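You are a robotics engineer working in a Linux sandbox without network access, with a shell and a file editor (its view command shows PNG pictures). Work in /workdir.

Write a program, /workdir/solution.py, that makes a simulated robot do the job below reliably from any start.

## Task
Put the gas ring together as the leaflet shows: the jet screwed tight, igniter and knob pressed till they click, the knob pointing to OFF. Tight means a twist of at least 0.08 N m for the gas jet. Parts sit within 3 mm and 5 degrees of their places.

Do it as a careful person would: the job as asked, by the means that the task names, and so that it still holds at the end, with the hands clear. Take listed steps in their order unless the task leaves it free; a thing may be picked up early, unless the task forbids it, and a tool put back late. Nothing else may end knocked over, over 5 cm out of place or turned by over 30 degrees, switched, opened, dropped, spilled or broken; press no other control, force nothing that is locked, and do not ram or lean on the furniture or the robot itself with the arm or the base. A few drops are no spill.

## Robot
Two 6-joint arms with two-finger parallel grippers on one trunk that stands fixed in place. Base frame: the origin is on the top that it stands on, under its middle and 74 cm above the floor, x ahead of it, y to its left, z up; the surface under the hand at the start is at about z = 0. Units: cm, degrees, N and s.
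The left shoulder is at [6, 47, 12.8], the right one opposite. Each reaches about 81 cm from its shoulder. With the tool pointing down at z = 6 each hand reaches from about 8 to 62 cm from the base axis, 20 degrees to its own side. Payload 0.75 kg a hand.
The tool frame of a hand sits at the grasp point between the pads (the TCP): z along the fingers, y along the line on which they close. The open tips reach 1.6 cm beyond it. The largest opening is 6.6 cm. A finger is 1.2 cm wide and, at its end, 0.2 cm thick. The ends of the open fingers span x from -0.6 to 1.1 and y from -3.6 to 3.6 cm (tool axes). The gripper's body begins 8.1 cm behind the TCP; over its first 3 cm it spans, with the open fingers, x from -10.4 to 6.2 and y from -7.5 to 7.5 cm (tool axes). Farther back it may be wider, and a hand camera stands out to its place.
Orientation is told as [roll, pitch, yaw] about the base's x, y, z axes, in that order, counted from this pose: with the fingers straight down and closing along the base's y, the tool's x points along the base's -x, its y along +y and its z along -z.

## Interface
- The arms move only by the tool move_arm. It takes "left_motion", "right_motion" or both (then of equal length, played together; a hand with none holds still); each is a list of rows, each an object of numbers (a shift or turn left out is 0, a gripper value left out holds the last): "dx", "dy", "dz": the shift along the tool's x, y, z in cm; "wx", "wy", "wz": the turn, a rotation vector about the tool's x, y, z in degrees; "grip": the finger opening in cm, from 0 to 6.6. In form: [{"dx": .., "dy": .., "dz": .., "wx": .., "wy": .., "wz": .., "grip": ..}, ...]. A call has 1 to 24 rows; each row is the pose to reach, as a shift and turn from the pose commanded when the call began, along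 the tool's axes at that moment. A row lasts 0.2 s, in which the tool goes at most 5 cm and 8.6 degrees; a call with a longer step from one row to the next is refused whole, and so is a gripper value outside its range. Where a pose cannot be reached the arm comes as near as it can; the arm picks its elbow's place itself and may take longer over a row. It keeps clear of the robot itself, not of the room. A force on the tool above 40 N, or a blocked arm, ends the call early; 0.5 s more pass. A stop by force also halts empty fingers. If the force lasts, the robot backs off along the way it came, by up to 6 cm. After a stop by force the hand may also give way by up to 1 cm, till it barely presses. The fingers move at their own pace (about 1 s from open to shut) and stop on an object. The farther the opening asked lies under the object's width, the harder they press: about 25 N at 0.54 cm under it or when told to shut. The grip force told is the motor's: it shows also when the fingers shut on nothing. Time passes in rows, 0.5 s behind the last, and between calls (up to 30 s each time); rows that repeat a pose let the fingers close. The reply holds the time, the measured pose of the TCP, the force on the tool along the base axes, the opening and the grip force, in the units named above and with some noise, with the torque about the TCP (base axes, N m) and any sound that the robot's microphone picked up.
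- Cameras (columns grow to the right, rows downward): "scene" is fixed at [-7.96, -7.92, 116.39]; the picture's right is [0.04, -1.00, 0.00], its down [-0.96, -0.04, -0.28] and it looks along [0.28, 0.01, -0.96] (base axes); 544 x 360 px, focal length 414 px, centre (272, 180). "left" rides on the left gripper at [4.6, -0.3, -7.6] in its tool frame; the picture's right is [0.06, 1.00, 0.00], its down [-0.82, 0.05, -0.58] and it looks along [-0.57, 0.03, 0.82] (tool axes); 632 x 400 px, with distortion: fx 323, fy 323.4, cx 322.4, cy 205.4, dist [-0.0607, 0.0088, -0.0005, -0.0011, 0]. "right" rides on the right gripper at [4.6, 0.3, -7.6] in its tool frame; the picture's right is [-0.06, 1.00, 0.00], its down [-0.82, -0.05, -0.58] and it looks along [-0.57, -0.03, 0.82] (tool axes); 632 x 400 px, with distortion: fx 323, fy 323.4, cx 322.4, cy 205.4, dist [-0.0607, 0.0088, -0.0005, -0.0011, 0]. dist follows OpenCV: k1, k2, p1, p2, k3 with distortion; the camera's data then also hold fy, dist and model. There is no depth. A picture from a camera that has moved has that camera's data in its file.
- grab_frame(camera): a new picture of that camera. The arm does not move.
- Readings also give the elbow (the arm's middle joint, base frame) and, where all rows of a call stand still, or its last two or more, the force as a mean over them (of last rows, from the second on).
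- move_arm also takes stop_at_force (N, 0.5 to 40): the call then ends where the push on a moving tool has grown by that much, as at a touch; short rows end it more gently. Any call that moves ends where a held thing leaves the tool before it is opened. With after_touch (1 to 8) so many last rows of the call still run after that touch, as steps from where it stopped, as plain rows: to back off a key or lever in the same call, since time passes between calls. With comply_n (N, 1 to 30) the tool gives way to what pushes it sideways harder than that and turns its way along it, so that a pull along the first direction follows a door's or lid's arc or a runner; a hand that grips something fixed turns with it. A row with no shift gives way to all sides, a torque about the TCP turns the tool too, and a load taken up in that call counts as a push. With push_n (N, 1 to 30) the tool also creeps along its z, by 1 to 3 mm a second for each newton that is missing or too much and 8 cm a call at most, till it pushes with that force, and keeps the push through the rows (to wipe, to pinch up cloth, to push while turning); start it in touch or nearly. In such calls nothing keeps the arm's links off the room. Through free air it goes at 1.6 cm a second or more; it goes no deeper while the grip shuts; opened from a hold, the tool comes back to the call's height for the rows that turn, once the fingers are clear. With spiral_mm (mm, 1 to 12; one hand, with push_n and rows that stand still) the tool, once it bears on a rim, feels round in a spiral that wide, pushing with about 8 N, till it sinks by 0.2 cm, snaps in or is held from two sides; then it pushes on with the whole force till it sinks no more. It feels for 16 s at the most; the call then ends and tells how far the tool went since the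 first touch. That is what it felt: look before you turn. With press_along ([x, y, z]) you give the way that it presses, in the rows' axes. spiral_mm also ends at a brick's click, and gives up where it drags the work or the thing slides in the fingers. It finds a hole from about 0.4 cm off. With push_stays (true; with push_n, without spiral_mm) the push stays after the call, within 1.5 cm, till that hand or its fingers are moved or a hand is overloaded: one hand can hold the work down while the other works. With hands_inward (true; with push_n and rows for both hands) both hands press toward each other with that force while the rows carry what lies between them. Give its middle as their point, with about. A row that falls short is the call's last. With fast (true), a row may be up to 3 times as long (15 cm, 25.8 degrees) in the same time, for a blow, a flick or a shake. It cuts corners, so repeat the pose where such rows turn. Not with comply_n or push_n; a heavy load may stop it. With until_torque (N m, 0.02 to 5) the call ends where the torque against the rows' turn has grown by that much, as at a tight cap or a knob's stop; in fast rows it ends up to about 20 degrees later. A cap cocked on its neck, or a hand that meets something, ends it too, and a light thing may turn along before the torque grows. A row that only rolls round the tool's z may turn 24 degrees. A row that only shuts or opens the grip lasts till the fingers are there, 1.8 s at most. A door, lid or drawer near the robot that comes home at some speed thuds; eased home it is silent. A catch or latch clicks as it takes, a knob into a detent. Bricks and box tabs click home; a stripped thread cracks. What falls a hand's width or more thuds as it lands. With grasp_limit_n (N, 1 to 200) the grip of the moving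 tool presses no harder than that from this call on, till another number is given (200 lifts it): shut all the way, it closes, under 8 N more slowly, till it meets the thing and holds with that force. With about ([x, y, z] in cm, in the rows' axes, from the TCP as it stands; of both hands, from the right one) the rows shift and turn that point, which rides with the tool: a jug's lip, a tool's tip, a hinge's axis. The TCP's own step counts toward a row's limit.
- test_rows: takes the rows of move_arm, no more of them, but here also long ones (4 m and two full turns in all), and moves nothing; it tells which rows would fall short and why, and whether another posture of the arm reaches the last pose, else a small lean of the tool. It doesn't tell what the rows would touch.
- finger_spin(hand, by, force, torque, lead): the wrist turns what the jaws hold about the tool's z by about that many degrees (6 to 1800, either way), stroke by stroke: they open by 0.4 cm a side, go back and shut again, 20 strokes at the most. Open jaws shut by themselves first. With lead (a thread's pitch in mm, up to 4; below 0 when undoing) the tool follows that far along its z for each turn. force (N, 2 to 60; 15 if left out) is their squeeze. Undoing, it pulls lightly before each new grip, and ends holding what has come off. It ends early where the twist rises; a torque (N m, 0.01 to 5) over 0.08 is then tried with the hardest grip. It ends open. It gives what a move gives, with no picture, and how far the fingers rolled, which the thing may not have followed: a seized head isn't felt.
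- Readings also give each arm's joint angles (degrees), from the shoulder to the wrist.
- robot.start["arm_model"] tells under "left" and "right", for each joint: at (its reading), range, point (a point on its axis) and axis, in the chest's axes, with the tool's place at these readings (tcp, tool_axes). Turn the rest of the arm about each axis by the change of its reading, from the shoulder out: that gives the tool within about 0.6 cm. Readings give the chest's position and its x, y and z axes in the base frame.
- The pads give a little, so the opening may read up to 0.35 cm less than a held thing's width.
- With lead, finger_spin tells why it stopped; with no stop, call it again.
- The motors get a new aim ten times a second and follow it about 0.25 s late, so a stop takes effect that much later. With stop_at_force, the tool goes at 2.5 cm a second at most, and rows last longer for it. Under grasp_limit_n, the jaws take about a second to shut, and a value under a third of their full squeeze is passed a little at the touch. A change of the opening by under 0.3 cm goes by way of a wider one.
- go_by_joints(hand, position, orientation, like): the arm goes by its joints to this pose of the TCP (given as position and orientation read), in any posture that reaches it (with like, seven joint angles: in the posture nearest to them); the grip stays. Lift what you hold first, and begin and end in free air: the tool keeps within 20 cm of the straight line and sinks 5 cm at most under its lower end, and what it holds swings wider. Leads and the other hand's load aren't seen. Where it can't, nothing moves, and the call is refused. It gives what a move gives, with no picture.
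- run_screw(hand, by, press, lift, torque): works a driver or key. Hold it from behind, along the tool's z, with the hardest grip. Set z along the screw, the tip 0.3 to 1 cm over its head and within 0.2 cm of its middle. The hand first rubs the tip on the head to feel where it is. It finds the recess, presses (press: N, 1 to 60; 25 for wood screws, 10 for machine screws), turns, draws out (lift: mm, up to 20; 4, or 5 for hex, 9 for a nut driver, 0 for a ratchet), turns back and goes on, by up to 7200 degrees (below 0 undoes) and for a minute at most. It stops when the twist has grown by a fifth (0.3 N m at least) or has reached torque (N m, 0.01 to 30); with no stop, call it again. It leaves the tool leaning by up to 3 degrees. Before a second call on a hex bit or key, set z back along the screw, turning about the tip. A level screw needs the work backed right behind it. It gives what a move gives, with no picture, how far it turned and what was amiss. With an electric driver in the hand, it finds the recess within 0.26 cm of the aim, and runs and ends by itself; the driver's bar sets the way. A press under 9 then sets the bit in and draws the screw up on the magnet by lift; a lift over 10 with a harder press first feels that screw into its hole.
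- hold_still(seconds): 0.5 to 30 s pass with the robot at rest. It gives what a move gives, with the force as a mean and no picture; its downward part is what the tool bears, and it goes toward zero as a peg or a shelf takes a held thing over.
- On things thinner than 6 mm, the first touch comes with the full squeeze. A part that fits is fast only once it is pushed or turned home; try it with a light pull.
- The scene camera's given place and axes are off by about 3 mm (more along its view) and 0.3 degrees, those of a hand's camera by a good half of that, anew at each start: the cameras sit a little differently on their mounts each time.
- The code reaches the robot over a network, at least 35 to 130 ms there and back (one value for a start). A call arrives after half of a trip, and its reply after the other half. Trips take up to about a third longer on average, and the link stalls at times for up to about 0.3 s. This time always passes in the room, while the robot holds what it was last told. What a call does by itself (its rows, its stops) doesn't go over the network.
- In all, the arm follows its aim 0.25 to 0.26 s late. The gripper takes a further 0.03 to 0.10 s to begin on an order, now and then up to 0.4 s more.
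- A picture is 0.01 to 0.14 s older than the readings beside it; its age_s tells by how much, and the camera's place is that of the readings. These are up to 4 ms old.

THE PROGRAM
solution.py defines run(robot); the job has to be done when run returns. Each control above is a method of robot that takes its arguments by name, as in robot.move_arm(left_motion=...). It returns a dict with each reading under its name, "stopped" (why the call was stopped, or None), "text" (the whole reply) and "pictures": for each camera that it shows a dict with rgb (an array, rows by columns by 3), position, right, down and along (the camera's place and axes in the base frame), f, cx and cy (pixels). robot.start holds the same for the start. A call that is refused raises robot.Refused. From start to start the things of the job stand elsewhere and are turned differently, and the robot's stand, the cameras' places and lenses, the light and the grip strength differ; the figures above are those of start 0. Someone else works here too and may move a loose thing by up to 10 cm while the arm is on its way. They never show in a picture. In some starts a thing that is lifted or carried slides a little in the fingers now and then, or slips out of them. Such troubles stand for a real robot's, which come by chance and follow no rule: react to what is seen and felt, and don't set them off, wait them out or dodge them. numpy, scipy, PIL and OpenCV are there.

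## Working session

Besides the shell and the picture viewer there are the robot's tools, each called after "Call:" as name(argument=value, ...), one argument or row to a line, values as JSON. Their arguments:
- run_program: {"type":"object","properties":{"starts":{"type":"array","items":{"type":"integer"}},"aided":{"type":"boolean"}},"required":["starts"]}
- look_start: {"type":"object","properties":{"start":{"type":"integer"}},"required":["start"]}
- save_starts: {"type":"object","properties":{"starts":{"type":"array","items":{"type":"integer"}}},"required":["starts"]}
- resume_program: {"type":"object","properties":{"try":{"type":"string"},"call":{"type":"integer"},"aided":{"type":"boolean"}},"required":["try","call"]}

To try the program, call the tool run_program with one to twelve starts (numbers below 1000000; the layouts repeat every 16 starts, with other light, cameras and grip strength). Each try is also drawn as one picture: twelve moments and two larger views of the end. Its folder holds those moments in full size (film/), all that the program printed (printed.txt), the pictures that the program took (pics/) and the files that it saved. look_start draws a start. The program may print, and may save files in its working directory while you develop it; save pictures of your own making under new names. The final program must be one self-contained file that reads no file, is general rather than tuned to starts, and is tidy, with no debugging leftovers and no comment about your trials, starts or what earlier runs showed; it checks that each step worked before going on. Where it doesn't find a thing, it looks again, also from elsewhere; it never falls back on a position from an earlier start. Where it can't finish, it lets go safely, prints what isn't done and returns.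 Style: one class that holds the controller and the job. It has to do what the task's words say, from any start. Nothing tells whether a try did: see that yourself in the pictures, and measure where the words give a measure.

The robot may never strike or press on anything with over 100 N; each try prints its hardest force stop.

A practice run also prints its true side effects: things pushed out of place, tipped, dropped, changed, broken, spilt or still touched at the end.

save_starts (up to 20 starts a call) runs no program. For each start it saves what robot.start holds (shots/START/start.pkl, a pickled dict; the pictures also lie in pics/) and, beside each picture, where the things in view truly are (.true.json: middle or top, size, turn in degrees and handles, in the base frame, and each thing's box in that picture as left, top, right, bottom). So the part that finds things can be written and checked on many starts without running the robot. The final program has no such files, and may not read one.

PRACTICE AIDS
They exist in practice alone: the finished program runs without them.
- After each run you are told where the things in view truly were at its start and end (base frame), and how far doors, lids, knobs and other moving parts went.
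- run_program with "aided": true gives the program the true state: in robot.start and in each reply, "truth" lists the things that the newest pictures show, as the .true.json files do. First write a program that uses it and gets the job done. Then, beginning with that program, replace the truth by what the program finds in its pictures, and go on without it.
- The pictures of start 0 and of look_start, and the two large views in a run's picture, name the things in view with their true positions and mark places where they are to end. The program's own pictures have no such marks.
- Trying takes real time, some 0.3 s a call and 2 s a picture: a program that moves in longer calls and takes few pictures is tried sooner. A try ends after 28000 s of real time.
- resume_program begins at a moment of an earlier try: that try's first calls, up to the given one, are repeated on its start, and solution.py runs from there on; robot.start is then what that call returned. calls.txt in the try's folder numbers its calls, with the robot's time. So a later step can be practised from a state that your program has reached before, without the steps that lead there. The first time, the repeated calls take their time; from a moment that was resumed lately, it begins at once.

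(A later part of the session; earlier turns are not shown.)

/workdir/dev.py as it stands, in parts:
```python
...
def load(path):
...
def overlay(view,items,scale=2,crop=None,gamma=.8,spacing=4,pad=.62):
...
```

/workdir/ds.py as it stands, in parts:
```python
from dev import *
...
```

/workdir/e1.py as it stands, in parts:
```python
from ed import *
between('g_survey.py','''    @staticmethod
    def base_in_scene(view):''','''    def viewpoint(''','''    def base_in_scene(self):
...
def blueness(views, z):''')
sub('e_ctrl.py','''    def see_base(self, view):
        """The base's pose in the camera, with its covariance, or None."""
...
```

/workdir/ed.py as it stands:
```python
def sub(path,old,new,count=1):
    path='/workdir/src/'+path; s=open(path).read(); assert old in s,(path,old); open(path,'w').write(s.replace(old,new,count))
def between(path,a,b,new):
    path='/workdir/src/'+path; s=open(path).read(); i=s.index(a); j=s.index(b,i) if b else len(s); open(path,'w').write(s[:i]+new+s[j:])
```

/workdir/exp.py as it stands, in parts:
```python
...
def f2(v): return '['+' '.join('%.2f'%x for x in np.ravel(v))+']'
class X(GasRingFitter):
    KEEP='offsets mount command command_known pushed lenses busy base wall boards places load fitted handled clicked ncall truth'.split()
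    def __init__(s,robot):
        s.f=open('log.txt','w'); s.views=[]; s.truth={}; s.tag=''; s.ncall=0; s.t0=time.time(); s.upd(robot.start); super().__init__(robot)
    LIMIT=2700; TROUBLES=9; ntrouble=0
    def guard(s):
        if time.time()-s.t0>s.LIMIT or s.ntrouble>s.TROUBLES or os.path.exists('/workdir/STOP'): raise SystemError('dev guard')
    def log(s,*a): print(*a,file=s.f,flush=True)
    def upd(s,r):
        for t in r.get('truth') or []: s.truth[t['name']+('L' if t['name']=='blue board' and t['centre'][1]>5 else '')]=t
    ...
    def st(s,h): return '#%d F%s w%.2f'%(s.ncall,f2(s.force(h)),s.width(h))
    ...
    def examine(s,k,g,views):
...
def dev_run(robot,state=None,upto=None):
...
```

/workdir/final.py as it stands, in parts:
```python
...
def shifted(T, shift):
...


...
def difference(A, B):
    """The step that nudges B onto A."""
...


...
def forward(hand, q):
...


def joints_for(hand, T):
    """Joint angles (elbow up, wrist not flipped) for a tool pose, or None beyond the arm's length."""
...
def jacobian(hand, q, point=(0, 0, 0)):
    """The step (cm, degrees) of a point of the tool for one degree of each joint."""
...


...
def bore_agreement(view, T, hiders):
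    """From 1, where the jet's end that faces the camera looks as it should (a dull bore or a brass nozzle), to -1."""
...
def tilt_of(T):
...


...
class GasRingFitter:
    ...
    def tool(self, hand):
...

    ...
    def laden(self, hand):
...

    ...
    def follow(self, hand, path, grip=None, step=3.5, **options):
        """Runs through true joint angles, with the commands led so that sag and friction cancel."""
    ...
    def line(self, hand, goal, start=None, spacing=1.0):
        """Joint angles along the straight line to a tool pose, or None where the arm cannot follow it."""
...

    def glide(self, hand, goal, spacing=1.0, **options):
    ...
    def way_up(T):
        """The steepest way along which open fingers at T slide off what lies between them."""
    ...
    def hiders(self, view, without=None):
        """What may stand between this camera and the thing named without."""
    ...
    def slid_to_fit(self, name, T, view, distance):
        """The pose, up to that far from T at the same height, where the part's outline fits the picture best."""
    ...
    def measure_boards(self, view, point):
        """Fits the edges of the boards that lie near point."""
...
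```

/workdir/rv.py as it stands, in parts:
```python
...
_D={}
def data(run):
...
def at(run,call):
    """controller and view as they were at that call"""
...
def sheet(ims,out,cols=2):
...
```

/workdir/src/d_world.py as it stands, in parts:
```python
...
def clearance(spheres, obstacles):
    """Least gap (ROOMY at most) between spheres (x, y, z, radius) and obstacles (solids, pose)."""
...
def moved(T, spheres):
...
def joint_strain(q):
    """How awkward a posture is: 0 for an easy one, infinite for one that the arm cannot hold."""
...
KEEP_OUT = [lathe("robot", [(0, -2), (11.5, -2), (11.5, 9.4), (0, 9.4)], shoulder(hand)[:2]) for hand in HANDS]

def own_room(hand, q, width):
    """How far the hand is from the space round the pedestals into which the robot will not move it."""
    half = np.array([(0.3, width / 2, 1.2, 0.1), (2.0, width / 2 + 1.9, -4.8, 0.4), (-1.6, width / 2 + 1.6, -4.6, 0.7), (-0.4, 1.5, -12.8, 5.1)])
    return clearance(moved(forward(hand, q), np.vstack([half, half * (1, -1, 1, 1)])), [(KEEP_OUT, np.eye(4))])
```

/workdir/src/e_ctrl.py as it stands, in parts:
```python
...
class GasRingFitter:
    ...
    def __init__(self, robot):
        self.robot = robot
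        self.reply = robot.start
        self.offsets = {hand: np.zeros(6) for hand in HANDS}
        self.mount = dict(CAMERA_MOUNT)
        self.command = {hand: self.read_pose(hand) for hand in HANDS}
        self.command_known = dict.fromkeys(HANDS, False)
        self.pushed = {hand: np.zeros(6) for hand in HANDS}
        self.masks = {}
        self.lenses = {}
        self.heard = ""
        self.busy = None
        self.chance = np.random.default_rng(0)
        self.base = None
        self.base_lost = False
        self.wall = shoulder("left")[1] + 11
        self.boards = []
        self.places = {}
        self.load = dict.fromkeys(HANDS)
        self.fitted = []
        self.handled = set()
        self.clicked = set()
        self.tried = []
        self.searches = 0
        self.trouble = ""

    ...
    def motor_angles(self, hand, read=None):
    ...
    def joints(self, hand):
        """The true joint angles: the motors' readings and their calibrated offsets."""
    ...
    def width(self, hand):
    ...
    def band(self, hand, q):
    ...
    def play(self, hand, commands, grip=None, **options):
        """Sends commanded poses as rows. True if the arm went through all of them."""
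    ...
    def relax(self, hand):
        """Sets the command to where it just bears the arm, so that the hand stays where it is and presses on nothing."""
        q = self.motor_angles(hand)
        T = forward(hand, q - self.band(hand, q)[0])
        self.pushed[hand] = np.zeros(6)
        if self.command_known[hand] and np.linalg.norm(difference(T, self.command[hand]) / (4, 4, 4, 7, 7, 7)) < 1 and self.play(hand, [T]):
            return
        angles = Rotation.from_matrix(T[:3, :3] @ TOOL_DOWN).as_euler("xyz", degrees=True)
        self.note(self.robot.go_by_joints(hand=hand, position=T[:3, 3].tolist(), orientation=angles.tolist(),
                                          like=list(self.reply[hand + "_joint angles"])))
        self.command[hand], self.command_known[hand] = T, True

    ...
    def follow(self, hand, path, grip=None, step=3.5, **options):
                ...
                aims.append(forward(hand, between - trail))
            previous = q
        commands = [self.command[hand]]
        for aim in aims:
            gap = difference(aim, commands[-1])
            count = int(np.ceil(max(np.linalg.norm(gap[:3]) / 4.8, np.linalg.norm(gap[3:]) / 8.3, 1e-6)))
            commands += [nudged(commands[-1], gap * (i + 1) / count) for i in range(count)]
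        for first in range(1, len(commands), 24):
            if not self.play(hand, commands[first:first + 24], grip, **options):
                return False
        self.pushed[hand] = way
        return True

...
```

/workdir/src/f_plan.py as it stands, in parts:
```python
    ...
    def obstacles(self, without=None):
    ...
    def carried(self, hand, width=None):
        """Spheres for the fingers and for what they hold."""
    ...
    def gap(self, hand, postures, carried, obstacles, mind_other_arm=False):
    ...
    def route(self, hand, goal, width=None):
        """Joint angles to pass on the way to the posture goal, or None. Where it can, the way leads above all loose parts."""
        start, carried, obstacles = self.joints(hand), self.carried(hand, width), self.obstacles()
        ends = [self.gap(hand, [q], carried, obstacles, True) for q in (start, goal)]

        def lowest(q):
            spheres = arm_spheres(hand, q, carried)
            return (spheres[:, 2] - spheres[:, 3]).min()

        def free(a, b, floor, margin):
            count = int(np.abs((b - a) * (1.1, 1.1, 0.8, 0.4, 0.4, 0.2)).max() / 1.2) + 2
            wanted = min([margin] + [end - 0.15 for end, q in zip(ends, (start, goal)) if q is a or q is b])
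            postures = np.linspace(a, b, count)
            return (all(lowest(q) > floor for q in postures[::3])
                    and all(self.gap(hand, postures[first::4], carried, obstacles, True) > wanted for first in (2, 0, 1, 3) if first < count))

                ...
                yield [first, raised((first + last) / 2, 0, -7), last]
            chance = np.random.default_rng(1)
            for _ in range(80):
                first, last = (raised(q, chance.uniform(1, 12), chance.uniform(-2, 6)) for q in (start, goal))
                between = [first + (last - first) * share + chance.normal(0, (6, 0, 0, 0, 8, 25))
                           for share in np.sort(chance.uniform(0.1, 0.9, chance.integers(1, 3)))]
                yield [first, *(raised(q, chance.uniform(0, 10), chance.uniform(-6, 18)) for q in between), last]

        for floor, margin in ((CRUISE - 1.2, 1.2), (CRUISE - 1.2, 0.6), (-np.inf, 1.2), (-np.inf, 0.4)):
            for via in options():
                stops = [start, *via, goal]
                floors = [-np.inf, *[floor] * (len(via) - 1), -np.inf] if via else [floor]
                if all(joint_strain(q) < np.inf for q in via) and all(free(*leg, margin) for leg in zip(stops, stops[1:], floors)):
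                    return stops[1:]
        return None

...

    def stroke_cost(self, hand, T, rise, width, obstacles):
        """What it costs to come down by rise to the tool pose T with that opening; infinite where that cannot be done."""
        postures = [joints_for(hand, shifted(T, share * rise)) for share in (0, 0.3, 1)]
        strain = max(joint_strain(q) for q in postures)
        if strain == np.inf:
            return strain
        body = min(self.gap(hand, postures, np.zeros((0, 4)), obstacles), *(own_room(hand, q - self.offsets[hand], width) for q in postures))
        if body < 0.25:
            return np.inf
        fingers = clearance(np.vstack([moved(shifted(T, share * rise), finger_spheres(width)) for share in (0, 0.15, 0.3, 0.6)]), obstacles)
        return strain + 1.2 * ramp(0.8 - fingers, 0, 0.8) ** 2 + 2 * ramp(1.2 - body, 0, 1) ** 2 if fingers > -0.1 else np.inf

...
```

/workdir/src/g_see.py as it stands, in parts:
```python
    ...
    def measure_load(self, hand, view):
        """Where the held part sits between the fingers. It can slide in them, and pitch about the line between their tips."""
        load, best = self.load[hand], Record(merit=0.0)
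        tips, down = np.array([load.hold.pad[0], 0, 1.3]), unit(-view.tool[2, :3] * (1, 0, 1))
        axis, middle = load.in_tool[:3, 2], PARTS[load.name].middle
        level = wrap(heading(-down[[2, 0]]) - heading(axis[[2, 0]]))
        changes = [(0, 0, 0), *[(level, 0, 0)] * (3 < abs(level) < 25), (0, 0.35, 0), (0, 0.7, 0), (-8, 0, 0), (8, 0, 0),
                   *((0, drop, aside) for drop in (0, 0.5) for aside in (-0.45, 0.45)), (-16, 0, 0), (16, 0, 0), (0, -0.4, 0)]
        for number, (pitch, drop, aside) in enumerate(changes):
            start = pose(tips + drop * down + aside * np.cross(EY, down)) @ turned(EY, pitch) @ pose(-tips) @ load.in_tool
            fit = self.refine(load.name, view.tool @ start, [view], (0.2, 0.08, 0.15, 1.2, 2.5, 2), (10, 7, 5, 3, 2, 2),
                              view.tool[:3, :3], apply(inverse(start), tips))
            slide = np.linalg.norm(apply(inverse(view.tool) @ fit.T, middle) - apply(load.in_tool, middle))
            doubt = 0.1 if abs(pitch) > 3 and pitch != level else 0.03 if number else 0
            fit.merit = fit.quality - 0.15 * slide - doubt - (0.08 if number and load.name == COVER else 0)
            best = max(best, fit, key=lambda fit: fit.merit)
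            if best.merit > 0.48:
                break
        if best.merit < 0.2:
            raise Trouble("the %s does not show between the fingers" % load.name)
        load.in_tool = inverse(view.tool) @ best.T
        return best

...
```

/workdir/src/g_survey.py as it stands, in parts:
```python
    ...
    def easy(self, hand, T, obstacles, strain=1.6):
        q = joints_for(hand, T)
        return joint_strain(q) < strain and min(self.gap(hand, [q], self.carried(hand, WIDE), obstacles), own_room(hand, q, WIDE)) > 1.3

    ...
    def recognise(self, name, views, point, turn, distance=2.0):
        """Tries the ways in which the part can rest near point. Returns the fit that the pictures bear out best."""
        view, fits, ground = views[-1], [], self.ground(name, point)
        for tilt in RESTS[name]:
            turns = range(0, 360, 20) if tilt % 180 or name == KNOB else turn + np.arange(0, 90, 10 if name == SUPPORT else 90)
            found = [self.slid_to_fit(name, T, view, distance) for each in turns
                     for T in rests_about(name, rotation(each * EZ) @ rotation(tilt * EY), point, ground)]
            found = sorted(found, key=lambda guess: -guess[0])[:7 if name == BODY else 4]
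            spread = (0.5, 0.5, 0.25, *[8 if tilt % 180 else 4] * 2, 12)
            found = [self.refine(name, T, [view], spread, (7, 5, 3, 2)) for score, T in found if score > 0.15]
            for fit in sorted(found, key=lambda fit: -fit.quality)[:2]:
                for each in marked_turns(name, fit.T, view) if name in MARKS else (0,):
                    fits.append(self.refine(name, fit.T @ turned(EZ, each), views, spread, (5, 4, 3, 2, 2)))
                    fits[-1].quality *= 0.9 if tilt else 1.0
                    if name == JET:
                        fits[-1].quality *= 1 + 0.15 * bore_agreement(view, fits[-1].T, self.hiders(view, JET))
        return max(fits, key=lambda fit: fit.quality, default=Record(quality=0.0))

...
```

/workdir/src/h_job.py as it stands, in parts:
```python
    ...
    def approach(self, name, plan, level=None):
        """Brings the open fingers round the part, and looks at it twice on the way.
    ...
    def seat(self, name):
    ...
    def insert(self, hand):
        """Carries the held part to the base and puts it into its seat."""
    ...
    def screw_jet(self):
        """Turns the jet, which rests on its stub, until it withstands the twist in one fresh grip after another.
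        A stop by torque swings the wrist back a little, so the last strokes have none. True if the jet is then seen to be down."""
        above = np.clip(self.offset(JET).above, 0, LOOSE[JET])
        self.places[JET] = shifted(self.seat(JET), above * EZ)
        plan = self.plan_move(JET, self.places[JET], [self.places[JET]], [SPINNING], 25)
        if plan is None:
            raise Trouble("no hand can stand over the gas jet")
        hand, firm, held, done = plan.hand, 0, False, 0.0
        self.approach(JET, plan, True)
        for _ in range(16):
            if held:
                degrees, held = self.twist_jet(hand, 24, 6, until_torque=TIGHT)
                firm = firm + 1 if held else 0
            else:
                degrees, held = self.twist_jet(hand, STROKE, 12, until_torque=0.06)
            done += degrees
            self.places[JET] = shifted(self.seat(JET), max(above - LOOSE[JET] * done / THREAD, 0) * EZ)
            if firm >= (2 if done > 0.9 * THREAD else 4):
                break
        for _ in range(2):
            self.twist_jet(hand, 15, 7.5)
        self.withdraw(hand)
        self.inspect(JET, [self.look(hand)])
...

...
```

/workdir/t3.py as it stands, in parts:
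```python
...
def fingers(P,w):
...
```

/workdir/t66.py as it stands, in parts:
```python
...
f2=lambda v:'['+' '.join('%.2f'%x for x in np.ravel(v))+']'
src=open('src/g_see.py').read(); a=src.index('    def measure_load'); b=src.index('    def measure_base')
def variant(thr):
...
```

```bash
cd /workdir && cp -r src src_044
python - <<'EOF'
from ed import *
# 1
sub('g_see.py','if best.merit > 0.48:','if best.merit > 0.75:')
# 2
between('h_job.py','        self.approach(JET, plan, True)\n','            if held:','''        self.approach(JET, plan, True)
        top = self.places[JET]
        for _ in range(20):
''')
sub('h_job.py','self.places[JET] = shifted(self.seat(JET), max(above - LOOSE[JET] * done / THREAD, 0) * EZ)','self.places[JET] = shifted(top, -min(LOOSE[JET] * done / THREAD, above) * EZ)')
# 3
sub('d_world.py','''def own_room(hand, q, width):
    """How far the hand is from the space round the pedestals into which the robot will not move it."""
    half = np.array([(0.3, width / 2, 1.2, 0.1), (2.0, width / 2 + 1.9, -4.8, 0.4), (-1.6, width / 2 + 1.6, -4.6, 0.7), (-0.4, 1.5, -12.8, 5.1)])
    return clearance(moved(forward(hand, q), np.vstack([half, half * (1, -1, 1, 1)])), [(KEEP_OUT, np.eye(4))])''','''def own_room(hand, postures, width):
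    """How far the hand keeps from the space round the pedestals into which the robot will not move it."""
    half = np.array([(0.3, width / 2, 1.2, 0.1), (2.0, width / 2 + 1.9, -4.8, 0.4), (-1.6, width / 2 + 1.6, -4.6, 0.7), (-0.4, 1.5, -12.8, 5.1)])
    both = np.vstack([half, half * (1, -1, 1, 1)])
    return clearance(np.vstack([moved(forward(hand, q), both) for q in postures]), [(KEEP_OUT, np.eye(4))])''')
sub('f_plan.py','''        start, carried, obstacles = self.joints(hand), self.carried(hand, width), self.obstacles()
        ends = [self.gap(hand, [q], carried, obstacles, True) for q in (start, goal)]
''','''        start, carried, obstacles = self.joints(hand), self.carried(hand, width), self.obstacles()

        def room(postures):
            return min(self.gap(hand, postures, carried, obstacles, True), own_room(hand, postures - self.offsets[hand], width or self.width(hand)) + 0.1)
''')
sub('f_plan.py','''            return (all(lowest(q) > floor for q in postures[::3])
                    and all(self.gap(hand, postures[first::4], carried, obstacles, True) > wanted for first in (2, 0, 1, 3) if first < count))''','''            return all(lowest(q) > floor for q in postures[::3]) and all(room(postures[first::4]) > wanted for first in (2, 0, 1, 3) if first < count)''')
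sub('f_plan.py','''        for floor, margin in ((CRUISE - 1.2, 1.2)''','''        ends = [room(q[None]) for q in (start, goal)]
        for floor, margin in ((CRUISE - 1.2, 1.2)''')
sub('f_plan.py','''        if strain == np.inf:
            return strain
        body = min(self.gap(hand, postures, np.zeros((0, 4)), obstacles), *(own_room(hand, q - self.offsets[hand], width) for q in postures))''','''        if strain == np.inf or self.is_barred(hand, T):
            return np.inf
        body = min(self.gap(hand, postures, np.zeros((0, 4)), obstacles), own_room(hand, postures - self.offsets[hand], width))''')
sub('f_plan.py','''    def stroke_cost(''','''    def is_barred(self, hand, T):
        """True for a tool pose much like one on the way to which the arm would have met the robot's body."""
        return any(other == hand and np.linalg.norm(difference(T, goal) / (3, 3, 6, 9, 9, 14)) < 1 for other, goal in self.barred)

    def stroke_cost(''')
sub('g_survey.py','''        return joint_strain(q) < strain and min(self.gap(hand, [q], self.carried(hand, WIDE), obstacles), own_room(hand, q, WIDE)) > 1.3''','''        return (joint_strain(q) < strain and not self.is_barred(hand, T)
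                and min(self.gap(hand, [q], self.carried(hand, WIDE), obstacles), own_room(hand, [q - self.offsets[hand]], WIDE)) > 1.3)''')
sub('e_ctrl.py','''            if not self.play(hand, commands[first:first + 24], grip, **options):
                return False''','''            if not self.play(hand, commands[first:first + 24], grip, **options):
                if "robot's body" in self.reply["text"]:
                    self.barred.append((hand, forward(hand, path[-1])))
                return False''')
sub('e_ctrl.py','''        self.tried = []
''','''        self.tried = []
        self.barred = []
''')
# 4
sub('e_ctrl.py','''        """Sets the command to where it just bears the arm, so that the hand stays where it is and presses on nothing."""
        q = self.motor_angles(hand)
        T = forward(hand, q - self.band(hand, q)[0])
''','''        """Sets the command to where it just bears the arm, so that the hand stays where it is and presses on nothing.
        An outstretched elbow is bent a little, lest it flip over."""
        q = self.motor_angles(hand)
        q = q - self.band(hand, q)[0] + max(21 - q[2], 0) * np.array([0, -0.55, 1, 0, -0.45, 0])
        T = forward(hand, q)
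''')
sub('e_ctrl.py','''orientation=angles.tolist(),
                                          like=list(self.reply[hand + "_joint angles"])))''','''orientation=angles.tolist(), like=np.insert(q, 2, 0).tolist()))''')
EOF
grep -n "def withdraw" -A9 src/h_job.py; grep -n -B3 -A3 "does not reach" runs/044_start220/log.txt | cut -c1-170
```

```text
59:    def withdraw(self, hand, height=3.5):
60-        """Takes the hand up and off what lies between its fingers."""
61-        if self.command_known[hand]:
62-            self.glide(hand, shifted(self.tool(hand), height * self.way_up(self.tool(hand))))
63-        else:
64-            self.push(hand, -height - 0.5, 1.0)
65-            self.relax(hand)
66-
67-    def release(self, hand):
68-        if self.command_known[hand]:
212-     base [0.03 -0.00 -0.03 -0.06 -0.01 0.01]
213-      SEEN [-0.06 -0.05 0.09] y90.3 t0.2 
214-  press_home True #456 F[3.90 -5.20 1.30] w4.60
215:!! TROUBLE in try_part #458 the left arm does not reach
216:!! TROUBLE in withdraw #458 the left arm does not reach
217-     base [0.01 0.03 -0.01 -0.04 -0.18 0.03]
218-INSPECT pan support #462 q0.82 SEEN [-0.02 0.04 0.06] y90.3 t0.3  True
219-located pan support #462 [36.96 -0.78 6.18] 
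```

```bash
cd /workdir && python - <<'EOF'
from ed import *
sub('h_job.py','''        """Takes the hand up and off what lies between its fingers."""
        if self.command_known[hand]:
            self.glide(hand, shifted(self.tool(hand), height * self.way_up(self.tool(hand))))
''','''        """Takes the hand up and off what lies between its fingers; at the end of its reach, by the shoulder alone."""
        if self.command_known[hand]:
            T, q = self.tool(hand), self.joints(hand)
            straight = self.line(hand, shifted(T, height * self.way_up(T)))
            self.follow(hand, straight or [q + np.eye(6)[1] * height / jacobian(hand, q)[2, 1]])
''')
EOF
cat src/d_xfind.py | sed -n 1,195p | grep -n "def " ; grep -n "def rests_about" -A32 src/d_xfind.py; grep -n "def resting" -A28 src/d_xfind.py; grep -n "def bore_agreement" -A22 src/d_xfind.py; sed -n 1,45p runs/043_start208/log.txt | cut -c1-150; cat t67.py
```

```text
9:def from_above(view, mask, z):
18:def likeness(view, rgb, colour):
25:def spot_base(view):
49:def blueness(views, z):
59:def spot_boards(blue):
77:def wood_ends(blue):
84:def contrast_peaks(measure, valid, pairs, count=3):
104:def ring_pairs(inner, outer, count=12):
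108:def frame_pairs(turn):
124:def spot_part(name, view, mask, level=BOARD_TOP / 2):
136:def relief(things, point, reach):
145:def resting(name, axes, point, ground):
149:    def dropped(lean):
160:def rests_about(name, axes, point, ground):
170:def marked_turns(name, T, view):
182:def bore_agreement(view, T, hiders):
194:def tilt_of(T):
160:def rests_about(name, axes, point, ground):
161-    """The different ways in which a part with these axes can rest near point."""
162-    poses = []
163-    for shift in ((0, 0, 0), (0.7, 0, 0), (-0.7, 0, 0), (0, 0.7, 0), (0, -0.7, 0)):
164-        T = resting(name, axes, point + shift, ground)
165-        if all(np.linalg.norm(difference(T, other)[2:] / (0.3, 6, 6, 6)) > 1 for other in poses):
166-            poses.append(T)
167-    return poses
168-
169-
170-def marked_turns(name, T, view):
171-    """The two turns about the part's axis at which its mark stands out most, above all by being brighter."""
172-    turns = np.arange(0, 360, 2.0)
173-    on, beside = (project(view, [apply(T @ turned(EZ, turn), points) for turn in turns]) for points in MARKS[name])
174-    light, yellow, red = np.subtract(tones(sample(view.rgb, on)), tones(sample(view.rgb, beside)))
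175-    contrast = np.tanh(1.5 * np.maximum(light, -0.4 * light) + 2 * np.hypot(yellow, red))
176-    contrast = np.mean(contrast * (sample(view.free, on) * sample(view.free, beside) > 0.99), 1)
177-    contrast = cv2.GaussianBlur(np.tile(contrast, 3), (0, 0), 1.0)[len(turns):-len(turns), 0]
178-    first = turns[np.argmax(contrast)]
179-    return first, turns[np.argmax(contrast - 9 * (np.abs(wrap(turns - first)) < 40))]
180-
181-
182-def bore_agreement(view, T, hiders):
183-    """From 1, where the jet's end that faces the camera looks as it should (a dull bore or a brass nozzle), to -1."""
184-    facing, shades = unit(view.T[:3, 3] - T[:3, 3]) @ T[:3, 2], []
185-    for radius in (0.2, 0.64):
186-        points = apply(inverse(view.T) @ T, circle(radius, JET_BARREL * (facing > 0)))
187-        points = points[first_hit(hiders, np.zeros(3), unit(points)) > np.linalg.norm(points, axis=1)]
188-        if len(points) < 4:
189-            return 0.0
190-        shades.append(np.median(likeness(view, sample(view.rgb, to_pixels(view, points))[None], "brass")))
191-    return float(np.sign(facing) * ramp(abs(facing), 0.35, 0.65) * (1 - 2 * ramp(shades[1] - shades[0], 0.3, 0.9)))
192-
145:def resting(name, axes, point, ground):
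146-    """The pose in which a part with these axes comes to rest over point. Where its middle overhangs an edge, it leans."""
147-    part = PARTS[name]
148-
149-    def dropped(lean):
150-        T = pose((*point[:2], 0), rotation(lean) @ axes) @ pose(-part.middle)
151-        points = apply(T, part.skin)
152-        rise = ground(points) - points[:, 2]
153-        return rise.max(), shifted(T, rise.max() * EZ), points[rise > rise.max() - 0.1].mean(0)
154-
155-    overhang = np.cross(EZ, point - dropped(0 * EZ)[2])
156-    leans = range(0, 29 if np.linalg.norm(overhang) > 0.25 * part.radius and np.ptp(ground(apply(dropped(0 * EZ)[1], part.skin))) > 0.2 else 1)
157-    return min((dropped(lean * unit(overhang)) for lean in leans), key=lambda option: option[0])[1]
158-
159-
160-def rests_about(name, axes, point, ground):
161-    """The different ways in which a part with these axes can rest near point."""
162-    poses = []
163-    for shift in ((0, 0, 0), (0.7, 0, 0), (-0.7, 0, 0), (0, 0.7, 0), (0, -0.7, 0)):
164-        T = resting(name, axes, point + shift, ground)
165-        if all(np.linalg.norm(difference(T, other)[2:] / (0.3, 6, 6, 6)) > 1 for other in poses):
166-            poses.append(T)
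167-    return poses
168-
169-
170-def marked_turns(name, T, view):
171-    """The two turns about the part's axis at which its mark stands out most, above all by being brighter."""
172-    turns = np.arange(0, 360, 2.0)
173-    on, beside = (project(view, [apply(T @ turned(EZ, turn), points) for turn in turns]) for points in MARKS[name])
182:def bore_agreement(view, T, hiders):
183-    """From 1, where the jet's end that faces the camera looks as it should (a dull bore or a brass nozzle), to -1."""
184-    facing, shades = unit(view.T[:3, 3] - T[:3, 3]) @ T[:3, 2], []
185-    for radius in (0.2, 0.64):
186-        points = apply(inverse(view.T) @ T, circle(radius, JET_BARREL * (facing > 0)))
187-        points = points[first_hit(hiders, np.zeros(3), unit(points)) > np.linalg.norm(points, axis=1)]
188-        if len(points) < 4:
189-            return 0.0
190-        shades.append(np.median(likeness(view, sample(view.rgb, to_pixels(view, points))[None], "brass")))
191-    return float(np.sign(facing) * ramp(abs(facing), 0.35, 0.65) * (1 - 2 * ramp(shades[1] - shades[0], 0.3, 0.9)))
192-
193-
194-def tilt_of(T):
195-    return angle_between(T[:3, 2], EZ)
scene base [37.43 -5.25] #5
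calib [37.03 -6.21] [-0.21 0.13 -0.45 1.13 -0.85 -1.09] [0.17 0.17 -0.05 -1.30 -0.26 0.41]
survey: wall-base 63.7 boards 2 missing []
    pan support [41.45 32.28 0.72] 
    drip bowl [45.55 -43.03 0.79] 
    flame crown [22.59 -43.60 0.97] 
    burner cover [25.07 -54.00 0.72] 
    burner body [17.21 -25.61 -0.06] 
    control knob [15.72 32.58 0.12] 
    gas jet [23.31 38.88 0.97] 
    igniter [17.14 -2.25 -0.06] 
CHECKPOINT 72 gas jet t=132 real=351
located gas jet #76 [23.65 39.73 0.07] 
approach gas jet left tilt -20 cost 3.4 pad [0.35 1.05] goal [37.03 -6.21 5.62] T0 real=384
  down q0.48  miss [0.02 -0.02 -0.02 -0.14 0.02 0.07] #83 F[1.80 -0.70 1.50] w3.40
  load q0.51 s0.64 [0.09 -0.00 -0.14 -0.02 0.58 0.01]  #86 F[0.20 -0.10 -1.70] w1.57
  load q0.54 s0.67 [0.03 -0.01 -0.09 0.06 1.18 -0.08]  #88 F[-3.10 4.10 -1.00] w1.57
     base [0.07 -0.01 0.04 0.01 0.07 0.15]
      SEEN [-0.24 -0.02 3.15] y29.8 t0.8 
  load q0.48 s0.65 [0.02 -0.00 -0.03 0.05 0.74 -0.06]  #98 F[0.80 0.70 0.90] w1.57
     base [0.01 0.05 0.04 0.06 0.02 0.07]
      SEEN [0.03 -0.14 1.63] y29.8 t0.3 
  lined up [0.12 -0.01 0.98 0.35 -0.85 0.13] #107 F[0.00 -1.10 4.70] w1.57
  lowered 0.57 [0.24 -0.24 0.56 -0.68 -0.51 0.11] #108 F[-0.50 -0.40 8.60] w1.57 
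    #109 t=224.5 ['the left tool went since the first touch: [1.07, 0.19, -0.69]', 'stopped in row 2 (left hand): it sank and bears again, or is held 
  SPIRAL [1.02 0.16 -0.76 -0.14 -0.01 -0.12] #109 F[-0.10 1.80 -0.20] w1.56 
  load q0.54 s0.68 [-0.02 0.01 -0.09 0.04 1.24 0.00]  #110 F[-0.10 1.80 -0.20] w1.56
     base [-0.00 -0.01 0.05 0.00 -0.05 -0.08]
      SEEN [1.27 -0.04 0.27] y30.1 t0.4 
  press_home False #110 F[-0.10 1.80 -0.20] w1.56
  load q0.60 s0.75 [0.00 -0.01 -0.02 -0.01 1.07 -0.01]  #113 F[1.80 -3.20 0.70] w1.56
     base [-0.00 -0.02 0.03 -0.01 -0.03 0.08]
      SEEN [1.26 0.02 1.43] y30.0 t2.1 
  load q0.50 s0.63 [0.00 0.00 -0.01 0.03 0.75 -0.04]  #118 F[3.30 -4.70 -0.90] w1.56
     base [0.02 0.03 0.03 0.05 0.01 0.04]
      SEEN [0.00 -0.06 1.48] y30.0 t0.4 
  lined up [-0.01 0.03 1.00 1.06 0.60 0.24] #122 F[-2.70 3.10 0.80] w1.56
  lowered 0.64 [0.08 -0.24 0.64 -0.73 -0.49 0.01] #123 F[1.60 -2.80 4.30] w1.56 
    #124 t=245.4 ['the left tool went since the first touch: [1.17, -0.07, -0.73]', 'stopped in row 2 (left hand): it sank and bears again, or is held
  SPIRAL [1.18 -0.12 -0.73 -1.51 -0.63 -0.07] #124 F[-1.40 1.20 1.50] w1.56 
  load q0.60 s0.77 [-0.01 0.01 0.03 -0.07 0.15 0.13]  #125 F[-1.40 1.20 1.50] w1.56
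     base [0.00 -0.01 0.07 -0.07 0.07 -0.07]
      SEEN [1.27 -0.38 0.24] y29.9 t2.3 
  press_home False #125 F[-1.40 1.20 1.50] w1.56
  load q0.62 s0.75 [0.00 -0.01 0.00 0.03 0.20 -0.07]  #128 F[-1.00 0.00 -1.00] w1.56
from rv import *
ims=[]
for c in (74,76,78,81,86,88,98,110):
    try: s,v=at('043_start208',c)
    except StopIteration: print('no',c); continue
    l=s.load[v.hand]; T=v.tool@l.in_tool if l else s.places[JET]
    ims.append(overlay(v,[(PARTS[JET].solids,T)],crop=330,pad=1.5))
print([ (p['call'],p['tag']) for p in data('043_start208')['views'] if 70<p['call']<112])
sheet(ims,'v/a.png',4)
```

```bash
cd /workdir && cat > t72.py <<'EOF'
from rv import *
run='043_start208'
s,v=at(run,76); v0=at(run,74)[1]; views=[v0,v]
guess=s.places[JET]; print(guess[:3,3],tilt_of(guess))
s.measure_boards(v,guess[:3,3])
orig=s.refine; L=[]
def ref(name,T,vs,*a,**k):
    f=orig(name,T,vs,*a,**k)
    if len(vs)==2: L.append(f); print('   2v',f.T[:3,3].round(2),'tilt %.0f'%tilt_of(f.T),f.T[:3,2].round(2),'q%.2f'%f.quality,[round(m.quality,2) for m in f.matches],'bore %.2f'%bore_agreement(v,f.T,s.hiders(v,JET)))
    return f
s.refine=ref
s.tell_ends=lambda T:T
T=s.examine(JET,guess,views); print(T[:3,3],tilt_of(T))
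best=sorted(L,key=lambda f:-f.quality)[:4]
ims=[overlay(x,[(PARTS[JET].solids,f.T)],crop=300,pad=1.5) for x in views for f in best]
sheet(ims,'v/a.png',4)
EOF
python t72.py
```

```text
[23.31 38.88  0.97] 24.534791912811578
   2v [23.58 39.23  0.55] tilt 23 [0.11 0.38 0.92] q0.44 [np.float64(0.45), np.float64(0.42)] bore 1.00
   2v [23.58 39.18  0.55] tilt 28 [0.1  0.46 0.88] q0.43 [np.float64(0.44), np.float64(0.43)] bore 1.00
   2v [23.65 39.73  0.07] tilt 2 [ 0.04 -0.02  1.  ] q0.47 [np.float64(0.5), np.float64(0.43)] bore 1.00
   2v [23.57 39.    0.75] tilt 84 [0.1  0.99 0.1 ] q0.58 [np.float64(0.47), np.float64(0.7)] bore -0.00
   2v [22.84 39.91  0.91] tilt 100 [ 0.98 -0.1  -0.17] q0.36 [np.float64(0.19), np.float64(0.53)] bore 0.00
   2v [23.64 39.2   1.32] tilt 136 [ 0.    0.69 -0.72] q0.32 [np.float64(0.2), np.float64(0.44)] bore -1.00
   2v [23.71 39.63  1.68] tilt 172 [-0.04  0.14 -0.99] q0.38 [np.float64(0.42), np.float64(0.34)] bore -1.00
   2v [23.7  39.72  1.63] tilt 152 [-0.1  -0.46 -0.88] q0.30 [np.float64(0.28), np.float64(0.32)] bore -1.00
   2v [23.7  39.67  1.53] tilt 178 [-0.03  0.02 -1.  ] q0.40 [np.float64(0.42), np.float64(0.38)] bore -1.00
[23.65 39.73  0.07] 2.299549470000424
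```

View /workdir/v/a.png

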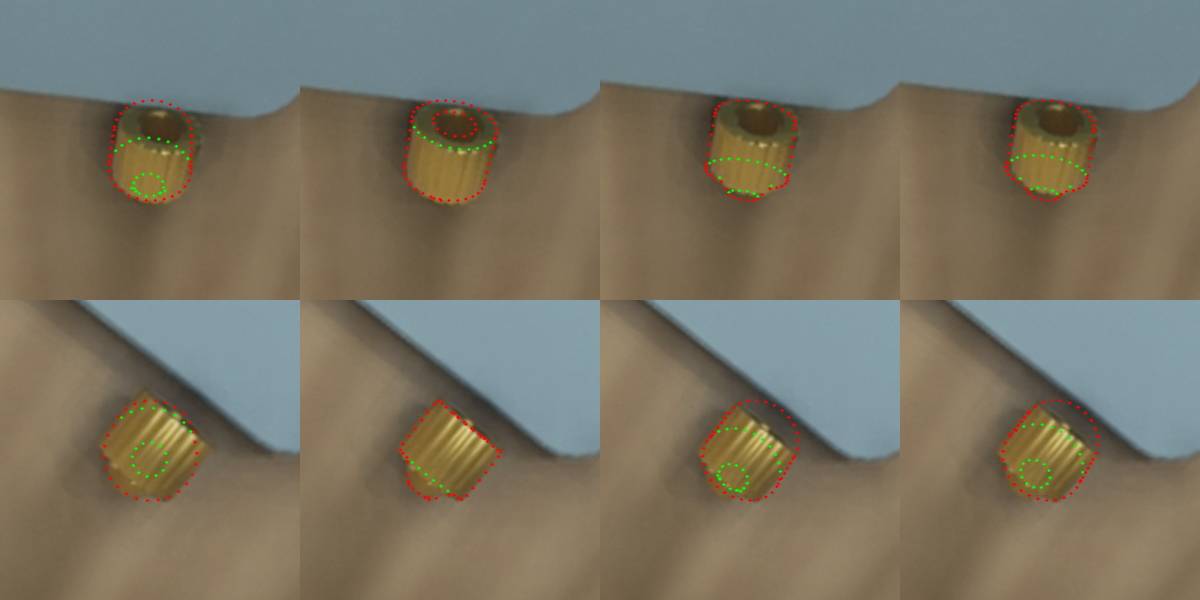

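```bash
cd /workdir && cat t53.py; cat > t73.py <<'EOF'
# jet examine regression on dev runs: prints candidates per rest
from rv import *
import re
lay=pickle.load(open('layouts.pkl','rb'))
runs=[os.path.basename(r) for r in sorted(glob.glob('runs/03[2349]_*')+glob.glob('runs/04[34]_*'))]
for run in runs[int(sys.argv[1])::2]:
    try: d=data(run)
    except Exception: continue
    cs=[p['call'] for p in d['views'] if p['tag']=='locate gas jet'][:2]
    if len(cs)<2: continue
    try: s,v=at(run,cs[1]); v0=at(run,cs[0])[1]
    except Exception as e: print(run,e); continue
    if JET not in s.places: continue
    views=[v0,v]; guess=s.places[JET]; s.measure_boards(v,guess[:3,3])
    orig=s.refine; L=[]
    def ref(name,T,vs,*a,**k):
        f=orig(name,T,vs,*a,**k)
        if len(vs)==2: L.append((tilt_of(f.T),f.quality,[bore_agreement(x,s.slid_to_fit(JET,f.T,x,0.45)[1] if x is not v else f.T,s.hiders(x,JET)) for x in views]))
        return f
    s.refine=ref; s.tell_ends=lambda T:T
    T=s.examine(JET,guess,views)
    out=[]
    for lo,hi in ((0,35),(60,120),(120,160),(160,181)):
        c=[x for x in L if lo<=x[0]<hi]
        if c: x=max(c,key=lambda x:x[1]); out.append('%3.0f q%.2f %4.1f %4.1f'%(x[0],x[1],*x[2]))
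    print(run[:3],'%3s L%-2d'%(run[9:],int(run[9:])%16),'->%3.0f |'%(tilt_of(T) if T is not None else -1),' | '.join(out),flush=True)
    import rv; rv._D.clear()
EOF
export OMP_NUM_THREADS=1; (python t73.py 0 > /tmp/a0 &  python t73.py 1 > /tmp/a1; wait); sort -k3,3V /tmp/a0 /tmp/a1 | cut -c1-130
```

```text
# examine() regression over recorded pairs of close views
from rv import *
import exp,rv
only=os.environ.get('K')
for run in sys.argv[1:]:
    d=data(run); vs=d['views']; out=[]; seen={}
    for p,p2 in zip(vs,vs[1:]):
        k=p['tag'].split(' ',1)[-1]
        if not p['tag'].startswith('locate') or p2['tag']!=p['tag'] or k not in p2['inview'] or p2['call']-p['call']>4 or (only and only not in k): continue
        s,v2=at(run,p2['call']); _,v1=at(run,p['call'])
        if k not in s.places or s.load[v2.hand] or k in s.fitted: continue
        seen[k]=seen.get(k,0)+1
        if seen[k]>2: continue
        s.close_views=lambda *a: [v1]; s.truth=v2.truth
        t0=time.time(); T=s.examine(k,s.places[k],[v1,v2])
        print(run,p2['call'],k[:8],'NONE' if T is None else exp.X.err(s,k,T)+(' ax'+exp.f2(T[:2,2]) if tilt_of(T)>40 else ''),'%.1fs'%(time.time()-t0),flush=True)
    rv._D.clear()
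032   0 L0  -> 95 |   4 q0.45  1.0  0.8 |  95 q0.68 -0.1  1.0 | 127 q0.38 -0.0  0.0 | 177 q0.23 -1.0  0.7
033   0 L0  -> 92 |  31 q0.46  1.0  0.0 |  92 q0.65  0.0 -1.0 | 138 q0.40 -0.3  0.0 | 178 q0.22 -1.0  0.8
039  48 L0  -> 88 |  22 q0.40  1.0  1.0 |  88 q0.76  0.0  0.3 | 138 q0.40 -1.0 -0.0 | 162 q0.37 -1.0 -1.0
043 208 L0  ->  2 |   2 q0.47  1.0  1.0 |  84 q0.58  0.5 -0.0 | 136 q0.32 -1.0 -1.0 | 178 q0.40 -1.0 -1.0
032  33 L1  ->  1 |   1 q0.72  1.0  1.0 |  91 q0.41  0.0 -0.0 | 179 q0.53 -1.0 -1.0
043 209 L1  ->  1 |   1 q0.59  1.0  1.0 |  88 q0.43  0.0  0.7 | 179 q0.47 -1.0 -1.0
034  18 L2  ->  1 |   1 q0.73  1.0  1.0 |  86 q0.35  0.4  0.0 | 157 q0.42 -1.0 -1.0 | 178 q0.54 -1.0 -1.0
043 210 L2  ->  1 |   2 q0.67  1.0  1.0 |  90 q0.32  0.0  0.0 | 159 q0.41 -1.0 -1.0 | 179 q0.50 -1.0 -1.0
032  19 L3  ->147 |   7 q0.34 -1.0 -1.0 |  77 q0.30  0.0  0.4 | 147 q0.59  1.0  1.0 | 168 q0.32  1.0  1.0
039  19 L3  ->147 |   7 q0.35 -1.0 -1.0 |  77 q0.30  0.0  0.6 | 147 q0.60  1.0  1.0 | 170 q0.32  1.0  1.0
039  51 L3  ->143 |   7 q0.38 -1.0 -1.0 |  82 q0.41  0.0  1.0 | 143 q0.61  1.0  1.0 | 170 q0.39  1.0  0.7
043 211 L3  ->144 |   7 q0.37 -1.0 -1.0 |  88 q0.39  0.0  1.0 | 144 q0.66  1.0  1.0 | 170 q0.40  1.0  1.0
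039 132 L4  ->  0 |   0 q0.67  1.0  1.0 |  90 q0.34 -0.0 -0.0 | 144 q0.32 -1.0 -1.0 | 180 q0.52 -1.0 -1.0
043 212 L4  ->  1 |   1 q0.71  1.0  1.0 |  89 q0.37  0.3  0.0 | 159 q0.44 -1.0 -1.0 | 179 q0.54 -1.0 -1.0
033   5 L5  ->  1 |   1 q0.71  1.0  1.0 |  83 q0.49  0.0  1.0 | 179 q0.57 -1.0 -1.0
039 149 L5  ->  1 |   1 q0.70  1.0  1.0 |  77 q0.49  1.0  0.9 | 149 q0.36 -1.0 -1.0 | 179 q0.54 -1.0 -1.0
043 213 L5  ->  1 |   1 q0.85  1.0  1.0 |  93 q0.42 -0.0  0.0 | 179 q0.62 -1.0 -1.0
034   6 L6  ->  1 |   1 q0.65  1.0  1.0 |  80 q0.39  0.0  0.8 | 135 q0.37 -1.0 -1.0 | 177 q0.49 -1.0 -1.0
039 102 L6  ->  2 |   2 q0.69  1.0  1.0 |  90 q0.40 -0.0  0.5 | 150 q0.41 -1.0 -1.0 | 178 q0.52 -1.0 -1.0
043 214 L6  ->  1 |   1 q0.78  1.0  1.0 |  78 q0.41  0.0  0.9 | 135 q0.37 -1.0 -1.0 | 179 q0.62 -1.0 -1.0
032   7 L7  ->  1 |   1 q0.76  1.0  1.0 |  91 q0.50 -0.0  1.0 | 179 q0.62 -1.0 -1.0
043 215 L7  ->  1 |   1 q0.85  1.0  1.0 |  94 q0.54  0.0  0.9 | 179 q0.66 -1.0 -1.0
033   8 L8  ->  1 |   1 q0.68  1.0  1.0 |  85 q0.41  0.0  1.0 | 148 q0.35 -1.0 -0.4 | 179 q0.54 -1.0 -1.0
044 216 L8  ->  0 |   0 q0.64  1.0  1.0 |  92 q0.39  0.0  1.0 | 144 q0.28 -0.7 -0.0 | 179 q0.51 -1.0 -1.0
034  25 L9  ->  0 |   0 q0.74  1.0  1.0 |  94 q0.41 -0.0 -0.0 | 178 q0.57 -1.0 -1.0
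039 153 L9  ->  1 |   1 q0.83  1.0  1.0 |  94 q0.35  0.0 -0.0 | 180 q0.64 -1.0 -1.0
044 217 L9  ->  1 |   1 q0.79  1.0  1.0 |  87 q0.45  0.0  1.0 | 179 q0.64 -1.0 -1.0
033  10 L10 ->  1 |   1 q0.78  1.0  1.0 |  85 q0.47  0.1  1.0 | 180 q0.64 -1.0 -1.0
044 218 L10 ->  0 |   0 q0.77  1.0  1.0 |  97 q0.37  0.0 -0.5 | 179 q0.56 -1.0 -1.0
034  11 L11 ->  2 |   2 q0.75  1.0  1.0 |  94 q0.46 -0.0  0.9 | 148 q0.37 -1.0 -1.0 | 179 q0.56 -1.0 -1.0
039 139 L11 ->  1 |   1 q0.80  1.0  1.0 |  92 q0.35  0.0  0.0 | 179 q0.61 -1.0 -1.0
044 219 L11 ->  1 |   0 q0.72  1.0  1.0 |  93 q0.48  0.0  1.0 | 149 q0.39 -1.0 -1.0 | 179 q0.55 -1.0 -1.0
033  12 L12 ->  1 |   1 q0.69  1.0  1.0 |  92 q0.37  0.0  1.0 | 146 q0.37 -0.8 -0.0 | 179 q0.55 -1.0 -1.0
044 220 L12 ->  1 |   1 q0.64  1.0  1.0 |  87 q0.38  0.0  1.0 | 147 q0.32 -1.0  0.0 | 179 q0.52 -1.0 -1.0
044 221 L13 ->  2 |   2 q0.78  1.0  1.0 |  95 q0.48  0.0  0.9 | 179 q0.59 -1.0 -1.0
034  14 L14 ->  1 |   0 q0.72  1.0  1.0 |  96 q0.42  0.0  0.8 | 157 q0.38 -1.0 -0.2 | 179 q0.56 -1.0 -1.0
044 222 L14 ->  0 |   0 q0.86  1.0  1.0 |  89 q0.44  0.5  0.0 | 180 q0.63 -1.0 -1.0
033  15 L15 ->  1 |   1 q0.81  1.0  1.0 |  94 q0.34 -0.0 -0.0 | 158 q0.48 -1.0 -1.0 | 179 q0.59 -1.0 -1.0
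034  15 L15 ->  2 |   2 q0.82  1.0  1.0 |  89 q0.37  0.1  0.0 | 159 q0.45 -1.0 -1.0 | 179 q0.59 -1.0 -1.0
044 223 L15 ->  0 |   0 q0.83  1.0  1.0 |  89 q0.45  0.0  1.0 | 180 q0.66 -1.0 -1.0
```

```bash
cd /workdir && python - <<'EOF'
from ed import *
sub('g_survey.py','fits[-1].quality *= 1 + 0.15 * bore_agreement(view, fits[-1].T, self.hiders(view, JET))','fits[-1].quality *= 1.1 + 0.2 * min(bore_agreement(view, fits[-1].T, self.hiders(view, JET)), 0)')
EOF
python t72.py | tail -1; grep -n "CHECKPOINT" runs/043_start215/log.txt | tail -3; awk '/CHECKPOINT 379/,/CHECKPOINT.*knob/' runs/043_start215/log.txt | cut -c1-190 | head -40; sed -n 392,412p runs/043_start215/calls.txt
```

```text
[23.57 39.    0.75] 84.20586213557917
131:CHECKPOINT 329 burner cover t=488 real=999
154:CHECKPOINT 379 pan support t=538 real=1096
173:CHECKPOINT 415 control knob t=581 real=1165
CHECKPOINT 379 pan support t=538 real=1096
located pan support #384 [32.57 28.01 1.18] 
approach pan support left tilt -5 cost 0.9 pad [0.35 1.05] goal [32.00 3.93 6.12] T0 real=1108
  down q0.82  miss [0.01 -0.02 -0.08 0.01 0.04 0.01] #392 F[1.30 0.80 0.50] w6.21
  load q0.81 s0.87 [0.15 -0.04 -0.08 0.51 -0.26 -0.09]  #395 F[0.90 0.10 -8.20] w4.66
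  load q0.76 s0.85 [-0.00 -0.01 -0.02 0.07 0.00 -0.01]  #397 F[-0.60 1.10 -5.70] w4.66
     base [-0.01 0.16 -0.03 0.05 -0.09 0.05]
      SEEN [-0.03 -0.37 2.68] y-0.4 t0.2 
     steer True 8 [-0.15 0.12 -0.01 1.23 1.04 0.02] dq [-0.26 0.79 -1.73 0.34 2.20 0.21]
  load q0.75 s0.84 [0.00 -0.00 0.00 -0.03 -0.04 0.00]  #407 F[-3.10 2.60 -6.40] w4.66
     base [-0.00 0.06 0.08 -0.05 -0.07 0.09]
      SEEN [-0.10 -0.01 0.93] y-0.1 t1.6 
    #409 t=574.6 ['stopped in row 2 (left hand): the force on the tool passed its limit at 40 N (the readings are from after the stop); the commanded pose is now the measured one']
!! TROUBLE in try_part #409 the left hand met something
    #410 t=576.1 ['stopped in row 3 (left hand): the held thing left the tool; the commanded pose is now the measured one']
!! TROUBLE in withdraw #410 the pan support slipped out of the fingers
     base [-0.04 -0.07 -0.09 0.09 -0.23 0.29]
INSPECT pan support #415 q0.85 SEEN [-0.09 0.04 0.05] y-0.1 t0.1  True
located pan support #415 [31.82 4.11 6.17] 
CHECKPOINT 415 control knob t=581 real=1165
392 555.4 s move_arm
393 557.0 s move_arm
394 558.2 s move_arm
395 558.4 s grab_frame
396 563.5 s move_arm
397 563.6 s grab_frame
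398 564.8 s move_arm
399 565.9 s move_arm
400 566.9 s move_arm
401 567.8 s move_arm
402 568.6 s move_arm
403 569.6 s move_arm
404 570.5 s move_arm
405 571.3 s move_arm
406 572.1 s move_arm
407 572.3 s grab_frame
408 573.3 s move_arm
409 574.6 s move_arm
410 576.1 s move_arm
411 577.1 s go_by_joints
412 578.7 s move_arm
```

```bash
cd /workdir && cat > solution.py <<'EOF'
import sys; sys.path.insert(0,'/workdir')
import exp
from exp import *
class Z(X):
    def creep(s,h,step):
        q=s.motor_angles(h); c=joints_for(h,s.command[h]); T=s.tool(h); p=s.pushed[h].copy()
        r=super().creep(h,step); c2=joints_for(h,s.command[h])
        if s.laden(h): s.log('  creep',f2(step),'p',p.astype(int),'dc',f2(c2-c),'dq',f2(s.motor_angles(h)-q),'e',f2((s.motor_angles(h)-c2)[1:3]),'sag',f2(np.ravel(s.band(h,q))[[1,7,2,8]]),'dT',f2(difference(s.tool(h),T)[:3]),s.st(h))
        return r
def run(robot):
    exp.X=Z; dev_run(robot,'043_start215/state_379.pkl',SUPPORT)
EOF
python - <<'EOF'
import re
s=open('/workdir/exp.py').read()
s=s.replace("clicked ncall truth'","clicked ncall truth barred'")
open('/workdir/exp.py','w').write(s)
EOF
```

```text
(no output)
```

Call:
resume_program(
  try="043_start215",
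  call=379,
)

```text
start 215: the program ran to its end; ended at 589 s after 43 calls; force stops 0; side effects: none; picture: runs/047_start215/film.png
truly, at the start (base frame, cm): gas ring base middle [30.0, 4.0, 3.8], turned -90.0 degrees; drip bowl middle [33.9, -20.7, 1.9], turned 25.0 degrees; burner body middle [24.1, -42.6, 2.2], turned -92.0 degrees; flame crown middle [37.3, -35.5, 1.7], turned 64.0 degrees; burner cover middle [10.3, -9.3, 0.7], turned 4.0 degrees; pan support middle [32.5, 28.1, 3.4], turned -18.0 degrees; gas jet middle [12.6, 32.9, 0.9], turned -87.0 degrees; control knob middle [24.8, 48.8, 1.9], turned -33.0 degrees; leaflet middle [55.5, 4.0, 13.3], turned -90.0 degrees; blue board middle [31.5, 33.5, 1.0], turned -102.0 degrees; blue board middle [31.5, -25.5, 0.5], turned -78.0 degrees
truly, at the end (base frame, cm): gas ring base middle [30.0, 4.0, 3.8], turned -90.0 degrees; drip bowl middle [31.7, 4.0, 5.5], turned -92.0 degrees; burner body middle [31.7, 4.0, 6.3], turned 35.0 degrees; flame crown middle [31.6, 4.1, 8.1], turned 125.0 degrees; burner cover middle [31.6, 4.1, 8.8], turned -11.0 degrees; pan support middle [31.8, 4.0, 8.4], turned -90.0 degrees; control knob middle [24.8, 48.8, 1.9], turned -33.0 degrees; blue board middle [31.5, 33.5, 1.0], turned -102.0 degrees; blue board middle [31.5, -25.5, 0.5], turned -78.0 degrees; leaflet middle [55.5, 4.0, 13.3], turned -90.0 degrees
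Not fitted: control knob ().
```

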